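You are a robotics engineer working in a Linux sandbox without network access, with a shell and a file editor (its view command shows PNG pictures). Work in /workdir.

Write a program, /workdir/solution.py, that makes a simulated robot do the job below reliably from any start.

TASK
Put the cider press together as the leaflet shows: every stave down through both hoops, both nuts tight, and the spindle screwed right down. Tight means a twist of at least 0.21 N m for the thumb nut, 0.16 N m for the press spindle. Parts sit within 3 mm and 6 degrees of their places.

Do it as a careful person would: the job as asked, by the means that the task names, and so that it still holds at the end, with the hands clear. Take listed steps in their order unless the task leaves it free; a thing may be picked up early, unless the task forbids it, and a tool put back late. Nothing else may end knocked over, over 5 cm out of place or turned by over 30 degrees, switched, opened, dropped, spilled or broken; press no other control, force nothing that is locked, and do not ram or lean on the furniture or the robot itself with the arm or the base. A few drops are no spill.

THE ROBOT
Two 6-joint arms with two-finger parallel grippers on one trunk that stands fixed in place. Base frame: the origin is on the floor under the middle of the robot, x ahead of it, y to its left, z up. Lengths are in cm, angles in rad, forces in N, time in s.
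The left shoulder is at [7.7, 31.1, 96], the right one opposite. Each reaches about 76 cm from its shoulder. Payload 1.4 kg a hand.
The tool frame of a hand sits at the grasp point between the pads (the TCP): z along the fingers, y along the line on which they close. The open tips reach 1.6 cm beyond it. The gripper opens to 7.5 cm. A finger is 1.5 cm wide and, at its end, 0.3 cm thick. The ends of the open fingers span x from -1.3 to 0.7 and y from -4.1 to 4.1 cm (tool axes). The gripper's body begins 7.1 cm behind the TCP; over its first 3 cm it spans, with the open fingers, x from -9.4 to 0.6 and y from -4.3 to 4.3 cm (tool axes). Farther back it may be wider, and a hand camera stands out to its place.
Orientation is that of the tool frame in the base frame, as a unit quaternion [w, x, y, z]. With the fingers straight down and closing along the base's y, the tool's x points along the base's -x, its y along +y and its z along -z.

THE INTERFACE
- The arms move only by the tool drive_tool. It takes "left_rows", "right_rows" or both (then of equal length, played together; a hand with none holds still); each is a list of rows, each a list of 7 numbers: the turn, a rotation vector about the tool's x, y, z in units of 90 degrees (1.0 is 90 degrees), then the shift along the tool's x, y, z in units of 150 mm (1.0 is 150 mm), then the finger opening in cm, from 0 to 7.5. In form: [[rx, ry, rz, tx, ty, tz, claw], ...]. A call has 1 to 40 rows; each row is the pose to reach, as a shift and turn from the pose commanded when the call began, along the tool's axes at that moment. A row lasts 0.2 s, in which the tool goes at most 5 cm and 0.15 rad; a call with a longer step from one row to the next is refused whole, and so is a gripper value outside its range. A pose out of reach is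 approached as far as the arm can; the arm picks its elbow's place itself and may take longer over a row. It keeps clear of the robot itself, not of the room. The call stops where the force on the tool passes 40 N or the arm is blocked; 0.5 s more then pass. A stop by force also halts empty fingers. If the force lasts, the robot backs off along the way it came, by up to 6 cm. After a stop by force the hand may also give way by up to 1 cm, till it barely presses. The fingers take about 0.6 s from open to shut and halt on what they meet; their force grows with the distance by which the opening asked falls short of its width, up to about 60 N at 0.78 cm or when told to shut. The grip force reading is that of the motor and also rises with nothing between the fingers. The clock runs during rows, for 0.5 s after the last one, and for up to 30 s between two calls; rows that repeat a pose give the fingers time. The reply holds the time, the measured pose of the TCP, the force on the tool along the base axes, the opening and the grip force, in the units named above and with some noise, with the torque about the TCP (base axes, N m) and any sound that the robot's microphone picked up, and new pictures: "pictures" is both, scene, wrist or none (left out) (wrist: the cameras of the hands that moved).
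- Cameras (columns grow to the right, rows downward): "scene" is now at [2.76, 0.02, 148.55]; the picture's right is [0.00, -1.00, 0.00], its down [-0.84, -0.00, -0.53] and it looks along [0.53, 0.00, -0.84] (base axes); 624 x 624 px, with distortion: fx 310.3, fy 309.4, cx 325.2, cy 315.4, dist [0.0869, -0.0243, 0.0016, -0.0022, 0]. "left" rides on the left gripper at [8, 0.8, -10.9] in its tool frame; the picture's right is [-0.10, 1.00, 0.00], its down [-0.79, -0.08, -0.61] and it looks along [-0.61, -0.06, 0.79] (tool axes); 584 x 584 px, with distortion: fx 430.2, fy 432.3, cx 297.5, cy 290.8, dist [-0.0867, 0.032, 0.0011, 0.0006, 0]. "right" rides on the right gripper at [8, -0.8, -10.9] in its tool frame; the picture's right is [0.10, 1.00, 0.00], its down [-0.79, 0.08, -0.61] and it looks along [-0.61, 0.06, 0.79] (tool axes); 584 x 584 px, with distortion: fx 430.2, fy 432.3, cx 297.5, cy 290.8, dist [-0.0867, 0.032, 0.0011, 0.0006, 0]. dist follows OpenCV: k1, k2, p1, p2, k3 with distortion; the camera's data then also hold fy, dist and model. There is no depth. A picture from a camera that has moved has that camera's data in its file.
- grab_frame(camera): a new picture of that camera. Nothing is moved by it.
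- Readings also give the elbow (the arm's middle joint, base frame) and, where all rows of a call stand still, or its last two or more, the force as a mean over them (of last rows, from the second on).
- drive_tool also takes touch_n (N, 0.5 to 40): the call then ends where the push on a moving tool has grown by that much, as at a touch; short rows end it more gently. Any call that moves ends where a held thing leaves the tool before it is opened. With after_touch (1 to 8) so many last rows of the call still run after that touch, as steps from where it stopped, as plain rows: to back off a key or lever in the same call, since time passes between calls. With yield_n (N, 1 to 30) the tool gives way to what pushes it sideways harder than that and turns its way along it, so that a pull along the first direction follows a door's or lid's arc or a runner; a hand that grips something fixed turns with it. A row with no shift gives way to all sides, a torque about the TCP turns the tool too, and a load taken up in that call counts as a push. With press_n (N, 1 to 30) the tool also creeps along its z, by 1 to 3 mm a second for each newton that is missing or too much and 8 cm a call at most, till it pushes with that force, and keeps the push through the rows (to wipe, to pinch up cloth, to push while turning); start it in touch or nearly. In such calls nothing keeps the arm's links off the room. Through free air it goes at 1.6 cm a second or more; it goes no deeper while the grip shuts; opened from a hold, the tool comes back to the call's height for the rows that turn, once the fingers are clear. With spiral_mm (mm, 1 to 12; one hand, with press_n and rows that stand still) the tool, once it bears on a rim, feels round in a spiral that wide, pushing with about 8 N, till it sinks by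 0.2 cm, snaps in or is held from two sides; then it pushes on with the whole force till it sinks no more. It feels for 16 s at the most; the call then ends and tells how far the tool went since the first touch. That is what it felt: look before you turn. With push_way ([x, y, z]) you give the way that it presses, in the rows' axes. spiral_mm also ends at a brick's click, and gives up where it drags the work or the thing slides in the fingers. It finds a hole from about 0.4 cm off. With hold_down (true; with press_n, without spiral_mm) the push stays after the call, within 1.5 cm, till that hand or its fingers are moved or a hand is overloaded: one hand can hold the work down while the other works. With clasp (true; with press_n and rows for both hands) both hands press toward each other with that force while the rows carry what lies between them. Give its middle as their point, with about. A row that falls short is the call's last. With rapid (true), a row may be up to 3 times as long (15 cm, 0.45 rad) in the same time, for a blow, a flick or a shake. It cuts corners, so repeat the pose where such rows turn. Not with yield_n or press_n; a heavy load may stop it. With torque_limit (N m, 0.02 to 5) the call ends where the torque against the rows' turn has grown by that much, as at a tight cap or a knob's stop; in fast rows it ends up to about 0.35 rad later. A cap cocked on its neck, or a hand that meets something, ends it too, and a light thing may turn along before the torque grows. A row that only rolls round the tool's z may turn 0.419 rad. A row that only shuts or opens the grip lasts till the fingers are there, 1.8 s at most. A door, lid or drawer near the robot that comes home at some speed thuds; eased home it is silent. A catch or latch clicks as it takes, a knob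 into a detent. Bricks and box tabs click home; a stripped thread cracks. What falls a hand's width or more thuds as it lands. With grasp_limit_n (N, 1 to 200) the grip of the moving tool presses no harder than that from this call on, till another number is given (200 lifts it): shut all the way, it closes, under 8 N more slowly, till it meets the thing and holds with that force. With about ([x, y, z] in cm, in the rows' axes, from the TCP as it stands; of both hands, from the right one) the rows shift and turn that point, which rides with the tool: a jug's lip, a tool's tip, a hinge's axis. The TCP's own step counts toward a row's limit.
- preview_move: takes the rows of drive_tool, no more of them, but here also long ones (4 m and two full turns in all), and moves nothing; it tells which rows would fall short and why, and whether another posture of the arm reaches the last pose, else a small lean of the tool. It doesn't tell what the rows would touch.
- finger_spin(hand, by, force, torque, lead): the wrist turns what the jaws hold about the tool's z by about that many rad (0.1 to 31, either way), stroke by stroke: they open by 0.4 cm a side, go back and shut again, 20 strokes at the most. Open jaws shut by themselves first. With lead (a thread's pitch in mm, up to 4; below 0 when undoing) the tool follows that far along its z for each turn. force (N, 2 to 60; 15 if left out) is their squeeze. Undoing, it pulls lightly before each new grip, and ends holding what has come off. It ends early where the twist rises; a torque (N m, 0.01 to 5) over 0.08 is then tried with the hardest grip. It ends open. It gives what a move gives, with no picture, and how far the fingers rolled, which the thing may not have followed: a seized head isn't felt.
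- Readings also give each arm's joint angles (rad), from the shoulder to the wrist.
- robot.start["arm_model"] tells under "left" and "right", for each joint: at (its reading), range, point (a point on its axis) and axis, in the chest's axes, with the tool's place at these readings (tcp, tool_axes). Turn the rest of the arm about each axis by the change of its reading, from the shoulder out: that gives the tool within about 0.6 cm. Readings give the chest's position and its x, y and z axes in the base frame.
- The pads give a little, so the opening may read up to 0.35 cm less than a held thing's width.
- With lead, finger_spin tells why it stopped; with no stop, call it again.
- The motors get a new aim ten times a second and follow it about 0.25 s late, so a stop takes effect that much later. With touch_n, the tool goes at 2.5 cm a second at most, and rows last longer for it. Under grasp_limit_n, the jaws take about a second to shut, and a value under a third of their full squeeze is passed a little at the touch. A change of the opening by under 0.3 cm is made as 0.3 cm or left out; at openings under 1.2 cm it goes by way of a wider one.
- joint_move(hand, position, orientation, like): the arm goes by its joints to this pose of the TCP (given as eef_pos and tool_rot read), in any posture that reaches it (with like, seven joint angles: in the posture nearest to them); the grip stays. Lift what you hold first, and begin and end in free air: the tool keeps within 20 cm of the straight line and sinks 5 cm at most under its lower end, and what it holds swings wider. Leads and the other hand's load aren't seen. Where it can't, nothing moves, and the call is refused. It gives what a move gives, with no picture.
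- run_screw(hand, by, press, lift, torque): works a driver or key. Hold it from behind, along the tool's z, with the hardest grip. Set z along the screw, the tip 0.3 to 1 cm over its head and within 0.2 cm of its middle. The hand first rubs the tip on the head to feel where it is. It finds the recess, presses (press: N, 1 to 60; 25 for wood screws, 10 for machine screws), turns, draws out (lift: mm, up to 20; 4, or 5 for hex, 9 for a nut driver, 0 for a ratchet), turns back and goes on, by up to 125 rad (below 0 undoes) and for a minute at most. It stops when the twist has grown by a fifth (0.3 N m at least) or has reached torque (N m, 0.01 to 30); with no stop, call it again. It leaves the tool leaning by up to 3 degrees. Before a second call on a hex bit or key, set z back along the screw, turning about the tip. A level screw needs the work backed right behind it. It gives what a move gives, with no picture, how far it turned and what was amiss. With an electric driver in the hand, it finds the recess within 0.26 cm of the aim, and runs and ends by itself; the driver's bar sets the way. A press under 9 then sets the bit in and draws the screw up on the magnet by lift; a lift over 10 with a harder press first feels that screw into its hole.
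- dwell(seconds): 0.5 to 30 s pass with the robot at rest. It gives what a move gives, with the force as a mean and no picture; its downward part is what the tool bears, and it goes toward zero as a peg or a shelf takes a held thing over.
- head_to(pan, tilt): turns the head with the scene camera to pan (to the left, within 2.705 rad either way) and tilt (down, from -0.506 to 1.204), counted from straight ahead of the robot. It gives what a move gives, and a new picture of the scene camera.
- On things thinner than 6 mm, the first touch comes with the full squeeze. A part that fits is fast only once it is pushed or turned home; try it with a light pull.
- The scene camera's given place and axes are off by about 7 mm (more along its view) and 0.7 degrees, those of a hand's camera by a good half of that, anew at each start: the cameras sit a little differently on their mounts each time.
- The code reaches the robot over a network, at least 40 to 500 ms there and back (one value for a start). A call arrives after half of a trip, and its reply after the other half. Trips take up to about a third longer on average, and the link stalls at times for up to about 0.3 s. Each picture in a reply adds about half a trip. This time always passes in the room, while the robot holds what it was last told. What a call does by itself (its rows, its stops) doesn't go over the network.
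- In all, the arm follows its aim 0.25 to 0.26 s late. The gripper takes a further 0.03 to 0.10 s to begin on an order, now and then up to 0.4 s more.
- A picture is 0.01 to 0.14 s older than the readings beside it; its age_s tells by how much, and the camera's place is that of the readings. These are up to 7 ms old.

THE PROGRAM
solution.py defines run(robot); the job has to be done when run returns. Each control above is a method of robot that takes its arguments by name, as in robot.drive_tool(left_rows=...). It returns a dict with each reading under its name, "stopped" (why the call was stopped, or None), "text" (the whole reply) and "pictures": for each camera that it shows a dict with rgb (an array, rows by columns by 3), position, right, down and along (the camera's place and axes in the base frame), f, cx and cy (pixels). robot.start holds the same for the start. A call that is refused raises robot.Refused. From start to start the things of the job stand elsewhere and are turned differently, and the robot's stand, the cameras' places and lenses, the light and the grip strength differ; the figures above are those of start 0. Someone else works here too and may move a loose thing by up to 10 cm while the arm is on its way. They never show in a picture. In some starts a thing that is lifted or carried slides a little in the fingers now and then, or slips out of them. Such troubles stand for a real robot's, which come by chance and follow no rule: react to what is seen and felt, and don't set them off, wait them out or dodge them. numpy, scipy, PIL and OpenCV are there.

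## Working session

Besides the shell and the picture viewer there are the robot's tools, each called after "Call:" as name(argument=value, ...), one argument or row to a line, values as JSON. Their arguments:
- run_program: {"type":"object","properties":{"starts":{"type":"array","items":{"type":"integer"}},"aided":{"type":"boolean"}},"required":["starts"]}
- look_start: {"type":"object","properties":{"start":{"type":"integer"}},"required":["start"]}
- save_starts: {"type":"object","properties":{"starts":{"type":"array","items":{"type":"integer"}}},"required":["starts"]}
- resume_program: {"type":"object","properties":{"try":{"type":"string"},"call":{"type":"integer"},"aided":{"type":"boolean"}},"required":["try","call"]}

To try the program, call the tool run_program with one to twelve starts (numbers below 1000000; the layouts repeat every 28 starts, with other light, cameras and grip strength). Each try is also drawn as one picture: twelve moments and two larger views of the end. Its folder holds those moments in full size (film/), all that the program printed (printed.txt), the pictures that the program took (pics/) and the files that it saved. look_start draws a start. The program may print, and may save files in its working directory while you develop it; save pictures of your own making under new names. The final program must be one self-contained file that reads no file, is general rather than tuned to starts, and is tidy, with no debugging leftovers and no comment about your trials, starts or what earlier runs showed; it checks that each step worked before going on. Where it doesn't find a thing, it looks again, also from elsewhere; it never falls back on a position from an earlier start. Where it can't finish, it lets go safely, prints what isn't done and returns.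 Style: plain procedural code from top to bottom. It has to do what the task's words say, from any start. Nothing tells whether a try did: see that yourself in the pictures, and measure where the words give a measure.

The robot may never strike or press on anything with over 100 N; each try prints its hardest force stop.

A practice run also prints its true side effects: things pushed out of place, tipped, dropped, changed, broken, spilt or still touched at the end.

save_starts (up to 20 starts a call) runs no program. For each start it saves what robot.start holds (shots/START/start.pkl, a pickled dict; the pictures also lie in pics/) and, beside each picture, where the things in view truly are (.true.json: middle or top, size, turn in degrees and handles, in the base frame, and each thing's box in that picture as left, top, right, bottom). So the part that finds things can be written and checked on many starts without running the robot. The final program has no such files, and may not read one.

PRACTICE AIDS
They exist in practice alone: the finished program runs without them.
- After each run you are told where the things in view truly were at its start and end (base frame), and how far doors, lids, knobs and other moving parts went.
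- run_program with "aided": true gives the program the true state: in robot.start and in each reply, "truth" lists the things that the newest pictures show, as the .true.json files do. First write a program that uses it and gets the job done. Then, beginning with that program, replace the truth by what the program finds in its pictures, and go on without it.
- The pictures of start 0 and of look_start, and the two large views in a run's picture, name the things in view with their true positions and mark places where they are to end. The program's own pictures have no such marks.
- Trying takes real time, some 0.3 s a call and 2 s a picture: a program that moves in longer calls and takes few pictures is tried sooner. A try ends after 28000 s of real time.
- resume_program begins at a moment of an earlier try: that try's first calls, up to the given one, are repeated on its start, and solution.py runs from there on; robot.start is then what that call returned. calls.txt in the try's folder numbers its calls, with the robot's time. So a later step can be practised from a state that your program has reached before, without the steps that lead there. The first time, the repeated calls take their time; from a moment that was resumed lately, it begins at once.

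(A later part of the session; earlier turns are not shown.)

```bash
cd /workdir; cat p/05_moves.py p/06_find.py
```

```text
# ---------------------------------------------------------------- keeping clear

def standing(skip=()):
    """All that stands about, as [(prisms, pose)].

    A lost thing may be anywhere near its last place, and ghosts are what a plan has to leave room for.
    """
    things = [(BULK[thing['kind']], thing['T']) for thing in others_than(skip) if not thing['hand']]
    for thing in THINGS:
        if thing['lost'] and thing['was'] and not thing['on']:
            corners = carried(thing['T'], MODEL[thing['kind']]['points']) - pivot(thing)
            things.append((np.array([[0, 0, -30, corners[:, 2].max(), 0, 0, norm(corners[:, :2]).max() + 5, 99]]), pose(p=pivot(thing))))
    return things + NOW['walls'] + NOW['ghosts'] + [(BULK['trunk'], np.eye(4))]


def obstacles(skip=()):
    return prism_set(standing(skip))


def prism_set(placed):
    prisms = np.vstack([p for p, _ in placed])
    frames = np.array([T @ pose(p=[x, y, (bottom + top) / 2]) for p, T in placed for x, y, bottom, top in p[:, :4]])
    half = np.c_[prisms[:, 4:6] + prisms[:, 6:7], (prisms[:, 3] - prisms[:, 2]) / 2]
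    return dict(prisms=prisms, frames=frames, half=half, extent=(np.abs(frames[:, :3, :3]) @ half[..., None])[..., 0])


def gaps(points, radii, room, far=3.):
    """The gap between balls and the nearest prism of room, counted up to far."""
    P, r = points.reshape(-1, 3), np.broadcast_to(radii, points.shape[:-1]).ravel()
    gap = np.full(len(P), far)
    for prism, frame, half, extent in zip(room['prisms'], room['frames'], room['half'], room['extent']):
        near = np.flatnonzero(P[:, 2] - r < frame[2, 3] + extent[2] + far)
        near = near[(np.abs(P[near, :2] - frame[:2, 3]) < extent[:2] + far + r[near, None]).all(1)]
        if len(near):
            local = np.abs((P[near] - frame[:3, 3]) @ frame[:3, :3])
            out = local[:, :2] - prism[4:6]
            side = norm(np.maximum(out, 0)) + np.minimum(out.max(1), 0) - prism[6]
            out = np.c_[np.maximum(side, -side - prism[7]), local[:, 2] - half[2]]
            gap[near] = np.minimum(gap[near], norm(np.maximum(out, 0)) + np.minimum(out.max(1), 0) - r[near])
    return gap.reshape(points.shape[:-1])


def arm_balls(hand, T, opening):
    """Balls that fill hand, wrist and forearm with the tool at the poses T."""
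    balls = BALLS[hand]
    points, wrist, _ = chain(hand, inverse(hand, T))
    own = balls[:, :3] + np.multiply.outer(opening, balls[:, 4:] * EY / 2)
    joint = carried(pose(wrist, points[..., 3, :]), [[-6.3, 0, 0], [-3.5, 0, -6], [0, 0, -7.4]])
    forearm = points[..., 2:3, :] + (points[..., 1:2, :] - points[..., 2:3, :]) * np.linspace(.2, 1, 5)[:, None]
    return np.concatenate([carried(T, own), joint, forearm], -2), np.r_[balls[:, 3], 4, 3.3, 4, [4.2] * 5]


def clearance(hand, T, opening, room, cargo=None, partner=None):
    """The least gap that the arm, and points that it carries, keep with the tool at the poses T."""
    points, radii = arm_balls(hand, T, opening)
    if cargo is not None:
        points, radii = np.concatenate([points, carried(T, cargo)], -2), np.r_[radii, np.zeros(len(cargo))]
    gap = np.minimum(gaps(points, radii, room), points[..., 2] - radii - TABLE).min(-1)
    if partner is not None:
        theirs, sizes = partner
        coarse = (radii > .9) | (np.arange(len(radii)) % 4 == 0)
        points, radii = points[..., coarse, :], radii[coarse]
        apart = norm(points)[..., None] ** 2 + norm(theirs) ** 2 - 2 * points @ theirs.T
        gap = np.minimum(gap, (np.sqrt(np.maximum(apart, 0)) - radii[:, None] - sizes).min((-1, -2)) - 2)
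    return gap


def cargo_of(hand):
    thing = held(hand)
    return carried(thing['T'], SKIN[thing['kind']]) if thing else None


def as_partner(hand, poses=None):
    """Balls that fill an arm where it is, or at each of some poses."""
    poses = tool(hand)[None] if poses is None else poses
    points, radii = arm_balls(hand, poses, width(hand))
    coarse = (radii > .9) | (np.arange(len(radii)) % 4 == 0)
    points, radii = points[:, coarse].reshape(-1, 3), np.tile(radii[coarse], len(poses))
    if held(hand):
        cargo = carried(poses, cargo_of(hand)).reshape(-1, 3)
        points, radii = np.vstack([points, cargo]), np.r_[radii, np.zeros(len(cargo))]
    return points, radii


def route(hand, goal, opening):
    """Tool poses between which the arm gets to goal by its joints without touching anything, or None."""
    start, room, cargo, partner = tool(hand), obstacles(), cargo_of(hand), as_partner(OTHER[hand])
    ends = np.array([start, goal])
    near_ends = np.minimum(clearance(hand, ends, opening, room, cargo, partner), 1.5) - .15
    vias = [raised(backed(T, back), up) for T in ends for back, up in ((0, 3), (0, 7), (0, 12), (0, 17), (5, 0), (5, 5), (10, 4), (7, 11))]
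    middle = inverse(hand, ends)[:, 0]
    for count in (12, 60):
        towards = RANDOM.uniform(middle.min() - .3, middle.max() + .3, count)
        places = SHOULDER[hand] + turn(UP, towards)[:, :, 0] * RANDOM.uniform(26, 56, (count, 1)) + UP * RANDOM.uniform(2, 20, (count, 1))
        extra = pose(leaning(towards + RANDOM.normal(0, .5, count), RANDOM.uniform(.5, 1.3, count)), places)
        nodes = np.concatenate([np.array(vias), extra])
        nodes = nodes[ease(hand, nodes) > .03]
        nodes = np.concatenate([ends, nodes[clearance(hand, nodes, opening, room, cargo, partner) > 1.5]])
        q = inverse(hand, nodes)
        cost = norm((q[:, None] - q) * [45, 35, 30, 22, 22, 22]) + 4
        free = set()
        while True:
            before = dijkstra(cost, indices=0, return_predecessors=True)[1]
            if before[1] < 0:
                break
            path = [1]
            while path[0]:
                path.insert(0, before[path[0]])
            for a, b in zip(path, path[1:]):
                if (a, b) not in free:
                    T = forward(hand, np.linspace(q[a], q[b], int(cost[a, b] / 1.5)))
                    away = norm(T[:, None, :3, 3] - ends[:, :3, 3])
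                    if (clearance(hand, T, opening, room, cargo, partner) < np.minimum((near_ends + .2 * away).min(1), 1.5)).any():
                        cost[a, b] = cost[b, a] = 0
                        break
                    free.add((a, b))
            else:
                return nodes[path]
    return None


# ---------------------------------------------------------------- moving

def paced(at, step, angle=.13):
    """Poses at(0..1), a row apart, that start and end gently."""
    for n in range(1, 400):
        speed = np.minimum(np.minimum(np.arange(n), np.arange(n)[::-1]) + 1, 3)
        T = at(np.r_[0, np.cumsum(speed) / speed.sum()])
        turns = norm(rotvec(T[1:, :3, :3] @ np.swapaxes(T[:-1, :3, :3], 1, 2)))
        if norm(np.diff(T[:, :3, 3], axis=0)).max() <= step and turns.max() <= angle:
            return list(T[1:])


def straight(A, B, step=1.5):
    return paced(lambda s: twisted(A, np.outer(s, twist_to(A, B))), step)


def rows_for(hand, commands, opening):
    D = inv(NOW['command'][hand]) @ commands
    return np.c_[rotvec(D[:, :3, :3]) / (np.pi / 2), D[:, :3, 3] / 15, np.full(len(D), opening)].tolist()


def play(commands, free=True, **options):
    """Plays commanded poses {hand: poses}. Returns why the robot stopped on the way, if it did."""
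    for k in range(0, max(len(T) for T in commands.values()), 40):
        rows = {hand + '_rows': rows_for(hand, T[k:k + 40], NOW['opening'][hand]) for hand, T in commands.items()}
        reply = NOW['robot'].drive_tool(**rows, **options)
        take_readings(reply)
        stopped = reply['stopped'] or next((key for key in reply if 'out of reach' in key), None)
        for hand, T in commands.items():
            last = T[k:k + 40][-1]
            NOW['calm'][hand] = 0 if stopped else NOW['calm'][hand] + free
            trust = 1 if stopped else free * max(1 / (NOW['calm'][hand] + 1), .12)
            NOW['command'][hand] = twisted(last, trust * twist_to(last, NOW['reading'][hand]))
        trace_play(commands, reply, stopped, options)
        check_loads()
        if stopped:
            return stopped
    return None


def commands_for(hand, poses, angle=.147):
    """The commands that truly bring the tool to poses; they leave the present command in small steps."""
    T = np.concatenate([NOW['command'][hand][None], forward(hand, angles_for(hand, np.array(poses)))])
    return np.array([row for A, B in zip(T, T[1:]) for row in paced(lambda s: twisted(A, np.outer(s, twist_to(A, B))), 4.8, angle)])


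def aimed(hand):
    """Where the tool would truly be if it were just where it was told to go."""
    return tool(hand) @ inv(NOW['reading'][hand]) @ NOW['command'][hand]


def glide(hand, goal, step=1.5, **options):
    """Moves the tool in a straight line."""
    return play({hand: commands_for(hand, straight(aimed(hand), goal, step) + [goal])}, **options)


def set_jaws(hand, opening, **options):
    NOW['opening'][hand] = opening
    return play({hand: np.array([NOW['command'][hand]] * 2)}, free=False, **options)


def withdraw(hand):
    """Takes the fingers away from what is between or beside them."""
    start, room = aimed(hand), obstacles()
    ways = np.array([backed(start, 4.5), raised(backed(start, 2.5), 2.5), raised(start, 4.5), backed(start, 3.)])
    steps = np.array([twisted(start, np.outer([.2, .4, .7, 1], twist_to(start, T))) for T in ways])
    gap = clearance(hand, steps, width(hand), room, partner=as_partner(OTHER[hand]))
    worth = np.minimum(gap.min(1), .25) * 4 + .2 * np.minimum(gap[:, -1], 1.5) + 200 * np.minimum(ease(hand, steps).min(1) - .02, 0)
    glide(hand, ways[worth.argmax()], 1.)


def park_poses(hand):
    towards, out, high = grid(SIDE[hand] * np.array([.95, .6, .2, -.3]), [30, 25], [6, 12])
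    return pose(leaning(towards, .45), SHOULDER[hand] + turn(UP, towards)[:, :, 0] * out[:, None] + UP * high[:, None])


def make_way(hand, partner):
    """Parks an arm if it is near balls that the other one is going to fill."""
    room, opening = obstacles(), width(hand)
    if clearance(hand, tool(hand), opening, room, partner=partner) >= min(clearance(hand, tool(hand), opening, room), 1.5):
        return
    poses = park_poses(hand)
    poses = poses[(ease(hand, poses) > .05) & (clearance(hand, poses, opening, room, partner=partner) > 1.5)]
    if not any(travel(hand, T, ask=False) for T in poses):
        raise RuntimeError('the arms are in each other\'s way')


def travel(hand, goal, opening=None, then=(), ask=True):
    """Takes the tool to goal round all obstacles, with room for the poses that it will then take. Tells whether it got there."""
    opening = NOW['opening'][hand] if opening is None else opening
    widest = width(hand) if held(hand) else max(opening, width(hand))
    if ease(hand, goal) < 0:
        return False
    if not held(hand) and clearance(hand, tool(hand), widest, obstacles()) < .3:
        withdraw(hand)
    if ask:
        make_way(OTHER[hand], as_partner(hand, np.array([goal, *then])))
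    path = route(hand, goal, widest)
    if path is None and ask and travel(OTHER[hand], park_poses(OTHER[hand])[0], ask=False):
        path = route(hand, goal, widest)
    if path is None:
        return False
    q = inverse(hand, path)
    poses = [T for a, b in zip(q, q[1:]) for T in paced(lambda s: forward(hand, a + np.outer(s, b - a)), 3.5 if held(hand) else 4.4)]
    NOW['opening'][hand] = opening
    return not play({hand: commands_for(hand, poses + [goal])})


def park():
    """Takes both hands up and aside."""
    for hand in HANDS:
        poses = park_poses(hand)
        if norm(twist_to(poses[0], tool(hand))) > 1:
            any(travel(hand, T, None if held(hand) else 7.5, ask=False) for T in poses)


# ---------------------------------------------------------------- finding things by their colours

# For each paint, the ranges of log green, log red / green and log blue / green, taken against the table.
SHADES = np.array([[[-.36, .2], [-.1, .06], [-.06, .05]], [[-2, .3], [.55, 2], [-.3, .4]], [[-1, .35], [.17, .55], [-.4, -.02]],
                   [[-4, -.42], [-.1, .2], [-.08, .35]], [[-.9, .45], [.02, .22], [.07, .3]], [[-.8, .4], [-.05, .36], [-1.3, -.08]],
                   [[-1.3, -.2], [.2, .48], [-.25, .02]], [[-4, -.6], [-.1, 2], [-2, .4]], [[.02, 1], [.03, .3], [.05, .35]]])
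ZOOM = 260.
CELLS = np.array([[x, y, TABLE] for y in np.arange(-130, 130.) for x in np.arange(-40, 140.)]).reshape(260, 180, 3)
# The ways in which things can rest: turns from upright.
RESTS = dict(stave=[0 * EX, 1.57 * EX, 1.57 * EY], sleeve=[0 * EX, 1.57 * EX], nut=[0 * EX, 1.57 * EX, np.pi * EX],
             plunger=[0 * EX, 1.864 * EX], spindle=[1.57 * EX, 1.28 * EX, np.pi * EX], beam=[0 * EX, 1.57 * EX, 2.8 * EX], hoop=[0 * EX, np.pi * EX])


def add_colours(cam):
    """Adds undistorted pictures of how much each pixel looks like each paint, and of where it shows nothing or the robot."""
    cam['T'] = camera_pose(cam)
    cam['mid'] = int(ZOOM * cam['size'][0] / cam['f'][0] / 1.9)
    axis = np.arange(-cam['mid'], cam['mid'] + 1) / ZOOM
    uv = to_pixel(cam, np.stack(np.meshgrid(axis, axis), -1)).astype(np.float32)
    r, g, b = cv2.split(np.log(cv2.remap(cv2.GaussianBlur(cam['rgb'], (0, 0), cam['f'][0] / 450), uv, None, cv2.INTER_LINEAR) + 5))
    shade = np.dstack([g, r - g, b - g])
    table = (g > 4.4) & (shade[..., 1:] < -.05).all(2)
    if table.sum() > 1500 or cam['name'] not in NOW['tint']:
        NOW['tint'][cam['name']] = np.median(shade[table], 0) if table.any() else np.array([5.2, -.12, -.17])
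    shade -= NOW['tint'][cam['name']]
    table = (table & (np.abs(shade) < [.5, .08, .08]).all(2)).astype(np.float32)[..., None]
    shade -= cv2.blur(shade * table, (45, 45)) / (cv2.blur(table, (45, 45))[..., None] + .02)
    cam['looks'] = np.array([np.clip(.5 + np.minimum(shade - low, high - shade) / [.2, .05, .05], 0, 1).prod(2)
                             for low, high in SHADES.transpose(0, 2, 1)], np.float32)
    cam['looks'][BRASS] = np.maximum(cam['looks'][BRASS], .6 * cam['looks'][WHITE])
    if cam['name'] == 'scene':
        robot = arm_bodies('left') + arm_bodies('right') + [(MODEL['trunk'], np.eye(4))]
    else:
        robot = hand_bodies(cam['name'], tool(cam['name'])) + arm_bodies(OTHER[cam['name']])
    cam['blind'] = np.pad(g[1:-1, 1:-1] < 1.7, 1, constant_values=True) | drawn(cam, robot, 6).any(0)


def pixels(cam, points):
    """Row and column of points in the undistorted picture."""
    xy = np.clip(np.rint(flat(cam['T'], points) * ZOOM + cam['mid']), 0, 2 * cam['mid']).astype(int)
    return xy[..., 1], xy[..., 0]


def drawn(cam, bodies, grow=0):
    """For each paint, the pixels of the undistorted picture that solids of that paint cover."""
    masks = np.zeros(cam['looks'].shape, np.uint8)
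    for m, T in bodies:
        for corners, paint in zip(m['corners'], m['paint']):
            xy = np.clip(flat(cam['T'], carried(T, corners)), -20, 20)
            if (np.abs(xy) < 20).all(1).sum() > 2:
                xy -= unit(xy - xy.mean(0)) * .6 / ZOOM
                cv2.fillConvexPoly(masks[paint], cv2.convexHull(((xy * ZOOM + cam['mid']) * 8).astype(np.int32)), 1, cv2.LINE_8, 3)
    return np.array([cv2.dilate(mask, np.ones((2 * grow + 1,) * 2)) for mask in masks]) if grow else masks


def map_table(cam):
    """Adds what a picture shows of the table to its outline, and walls off what lies beside and behind it."""
    add_colours(cam)
    # Looking at a layer below the top as well keeps the table's green rim from counting as top.
    at = pixels(cam, np.array([CELLS, CELLS - 3.5 * UP]))
    NOW['green'] = np.where(cam['blind'][at].any(0), NOW['green'], cam['looks'][GREEN][at].min(0) > .6)
    _, labels, stats, _ = cv2.connectedComponentsWithStats(cv2.erode(NOW['green'].astype(np.uint8), np.ones((3, 3))))
    top = (labels > 0) & (stats[labels, 4] > 300)
    if top.any():
        centre, size, angle = cv2.minAreaRect(CELLS[top][:, :2].astype(np.float32))
        towards = np.radians(angle + 90 * (size[0] > size[1]))
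        towards += np.pi * (np.cos(towards - heading(np.array(centre))) < 0)
        deep, wide = np.sort(size) / 2
        NOW['table'] = pose(turn(UP, towards), [*centre, TABLE]), np.array([deep, wide])
        walls = [(deep + 15, 0, 10, 150), (0, wide + 15, 150, 10), (0, -wide - 15, 150, 10)]
        NOW['walls'] = [(np.array([[x, y, -TABLE, 100, a, b, 0, 99] for x, y, a, b in walls]), NOW['table'][0])]


def inland(points):
    """How far points are inside the table's edges."""
    T, half = NOW['table']
    return (half - np.abs((points - T[:3, 3]) @ T[:3, :2])).min(-1)


def evidence(cam):
    """For each paint and pixel: up to 1 if it looks like that paint and no known thing accounts for it, and -1 if it is table."""
    T, half = NOW['table']
    top = carried(T, np.transpose(grid(*(np.linspace(-h, h, 30) for h in half - 1), [0])))
    region = np.zeros(cam['blind'].shape, np.uint8)
    cv2.fillConvexPoly(region, cv2.convexHull(np.transpose(pixels(cam, top)[::-1]).astype(np.int32)), 1)
    known = drawn(cam, bodies_of(others_than([])), 2)
    known[BROWN] = known[WOOD] = known[BROWN] | known[WOOD]
    looks, green = cam['looks'], cam['looks'][GREEN]
    explained = np.maximum((looks * known).max(0), .4 * known.any(0))
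    signs = np.maximum(np.maximum(looks, .3 * (1 - green)) - explained, 0) - green * (1 - explained)
    signs[:WHITE, region == 0] = 0
    signs[np.arange(len(signs)) != BLACK] *= 1 - known[WHITE]
    return signs * ~cam['blind']


def likeness(cam, bodies):
    """How well bodies account for the evidence, without leaving more of their colours around them."""
    masks, signs = drawn(cam, bodies), cam['signs']
    masks[[GREEN, HOLE]] = 0
    inside = masks.any(0)
    around = (cv2.dilate(inside.astype(np.uint8), np.ones((9, 9))) > cv2.dilate(inside.astype(np.uint8), np.ones((3, 3))))
    if not around.any():
        return 0.
    main = masks.sum((1, 2)).argmax()
    return np.where(masks[:, inside], signs[:, inside], -1).max(0).mean() - np.maximum(signs[main][around], 0).mean()


def floor_under(points):
    """The height of what a loose part would rest on at some points."""
    height = np.full(len(points), TABLE)
    for thing in others_than([]):
        if thing['kind'] in ('pan', 'rack'):
            _, _, _, top, a, b = BULK[thing['kind']][0, :6]
            height[(np.abs(carried(inv(thing['T']), points)[:, :2]) < [a, b]).all(1)] = TABLE + top
    return height


def resting(kind, way, middles, yaws):
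    """Poses of a thing that rests in one way on some points."""
    corners = MODEL[kind]['points'] @ rot(way).T
    base = (corners.min(0) + corners.max(0)) / 2 * [1, 1, 0] + corners[:, 2].min() * UP
    return pose(turn(UP, yaws), middles) @ pose(rot(way), -base)


def known_room():
    return prism_set([(BULK[thing['kind']], thing['T']) for thing in others_than([]) if not thing['hand']] + NOW['walls'])


def landing_spots(kind, propped):
    """The points on which a thing may rest freely, or those on which it may stand while it leans on another."""
    T, half = NOW['table']
    spots = carried(T, np.transpose(grid(*(np.arange(-h, h, .7 + .3 * propped) for h in half), [0])))
    spots = spots[norm(spots[:, None, :2] - [SHOULDER[hand][:2] for hand in HANDS]).min(1) < 90 + 20 * (kind == 'leaflet')]
    if propped:
        spots = np.concatenate([spots + high * UP for high in (0, FLOOR, 6, FLOOR + HOOP_TOP)])
        return spots[np.abs(gaps(spots + UP, 0., known_room(), 9.) + .5) < np.ptp(SKIN[kind], axis=0).max() / 2 + 1]
    spots[:, 2] = floor_under(spots) if kind in MASS else TABLE
    return spots


def guesses(cams, kind, bodies, ways, spots):
    """The likeliest poses of a thing, which with all that is on it is made up of bodies."""
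    solids = [(carried(T, corners), paint, area) for m, T in bodies for corners, paint, area in zip(m['corners'], m['paint'], m['areas'])]
    share = np.array([area * (paint not in (GREEN, HOLE)) for _, paint, area in solids])
    drawn_from = [solids[i] for i in np.searchsorted(np.cumsum(share) / share.sum(), np.arange(.005, 1, .01))]
    inner = np.array([RANDOM.dirichlet([1, 1, 1]) @ RANDOM.permutation(corners)[:3] for corners, _, _ in drawn_from])
    paints = np.array([paint for _, paint, _ in drawn_from])
    found = []
    for way in ways:
        points = carried(resting(kind, way, spots, 0.), inner[::2])
        backing = np.mean([np.maximum(cam['signs'][paints[::2], *pixels(cam, points)], 0).mean(1) for cam in cams], 0)
        near = spots[np.argsort(-backing)[:min(np.sum(backing > .08), 4000 // len(ways))]]
        yaws = [0.] if kind in ROUND and abs(rot(way)[2, 2]) > .99 else np.radians(np.arange(0, 360, 10))
        poses = np.array([resting(kind, way, near, yaw) for yaw in yaws])
        score = np.zeros(poses.shape[:2])
        for cam in cams:
            for i, some in enumerate(poses):
                rows, columns = pixels(cam, carried(some, inner))
                area = rows.var(1) * columns.var(1) - ((rows * columns).mean(1) - rows.mean(1) * columns.mean(1)) ** 2
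                score[i] += cam['signs'][paints, rows, columns].mean(1) * (np.abs(area) ** .25 * norm(near - cam['T'][:3, 3])) ** .7
        for _ in range(10 * (len(near) > 0)):
            i, j = np.unravel_index(score.argmax(), score.shape)
            found.append((score[i, j], poses[i, j]))
            score[np.ix_(np.abs(wrapped(np.subtract(yaws, yaws[i]))) < .6, norm(near - near[j]) < 3)] = -1
    found.sort(key=lambda item: -item[0])
    return [T for score, T in found[:12] if score > .5 * found[0][0]]


def framed(cam, kind, T):
    """Tells whether nearly all of a thing lies inside a picture."""
    uv = to_pixel(cam, flat(cam['T'], carried(T, SKIN[kind])))
    return ((uv > 8) & (uv < cam['size'] - 8)).all(1).mean() > (.3 if kind == 'leaflet' else .9)


def spot(thing, cams, any_way):
    """Searches pictures for a lost thing with all that is on it, and tells whether it was found.

    With any_way a part may have fallen over, or lean on something.
    """
    kind, group = thing['kind'], with_riders(thing)
    own = [(MODEL[other['kind']], inv(thing['T']) @ other['T']) for other in group]
    for cam in cams:
        cam['signs'] = evidence(cam)
    trace_views(thing, cams, any_way)
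    ways = RESTS.get(kind, [0 * EX])[:None if any_way else 1]
    starts = [(T, None, False) for T in guesses(cams, kind, own, ways, landing_spots(kind, False))]
    starts += [(raised(block['T'], .55), block, False) for block in of_kind('block') if kind == 'spindle' and not block['lost']]
    starts += [(*thing['was'], False)] if thing['was'] else []
    if any_way and kind in MASS:
        leans = [rotvec(turn(axis, angle) @ rot(way)) for way in ways for axis in (EX, EY) for angle in (-.6, -.25, .25, .6)]
        starts += [(T, None, True) for T in guesses(cams, kind, own, ways + leans, landing_spots(kind, True))]
        starts += [(*thing['was'], True)] if thing['was'] else []
    rest, room, best = bodies_of(others_than([])), known_room(), (.55, None, None, None)
    for start, on, propped in starts:
        bodies = [(m, start @ T) for m, T in own]
        middle, leeway = carried(start, [MODEL[kind]['middle']])[0], spread(.6, .12, *((.6, .12) if propped else (.1, .01)))
        L = np.vstack([np.zeros((6 * len(cams), 6))] + [twist_at(middle, T[:3, 3]) @ np.sqrt(leeway) for _, T in bodies])
        u, _, points, worth = match(cams, bodies, lambda cam, T: rest, L)
        T = twisted(start, L[6 * len(cams):][:6] @ u)
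        likes = [likeness(cam, [(m, T @ D) for m, D in own]) for cam in cams if framed(cam, kind, T)]
        like, edges = np.mean(likes or [0]), points @ worth / max(points.sum(), 1)
        outside = carried(T, SKIN[kind])
        gap = gaps(outside, 0., room).min()
        possible = not any_way or on or gap > -.8 and outside[:, 2].min() > TABLE - .6 and (gap < .8 or not propped)
        trace_spot(kind, T, like, edges, propped, gap, possible)
        score = like + edges - .1 * propped - .1 * (T[2, 2] < -.5)
        if possible and min(like, edges) > .2 and score > best[0]:
            best = score, T, on, propped
    _, T, on, propped = best
    if T is not None:
        for other, (_, D) in zip(group, own):
            if other is not thing:
                settle_thing(other, T @ D, spread(.06, .01, .02), other['on'])
            elif propped:
                settle_thing(thing, T, spread(.5, .08), on)
            else:
                settle_thing(thing, T, spread(.06, .01) if on else spread(1.5, .05, .1 * any_way, .03 * any_way), on)
        if norm(twist_to(cams[-1]['T'], camera_pose(cams[-1]))) < .5:
            see(cams[-1:], [], group + others_than(group))
        thing['checked'] = cams[-1]['name'] != 'scene'
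    return T is not None


def review(cam):
    """Checks what is believed against a fresh picture, and makes that picture ready to be searched."""
    known = [thing for thing in others_than([]) if not thing['hand']]
    fitted = known and see([cam], [(known, .25)])
    for thing in known if fitted and cam['name'] != 'scene' else []:
        if not thing['lost'] and framed(cam, thing['kind'], thing['T']) and norm(thing['T'][:3, 3] - cam['T'][:3, 3]) < 60:
            thing['checked'] |= thing['points'] >= 20 and thing['worth'] > .3
            if thing['points'] >= 30 and thing['worth'] < (.08 if thing['on'] else .2) and not thing['seat'] and thing['kind'] != 'leaflet':
                trace('refuted', thing['kind'], thing['worth'], thing['points'])
                lose(thing)
    add_colours(cam)
    return cam
```

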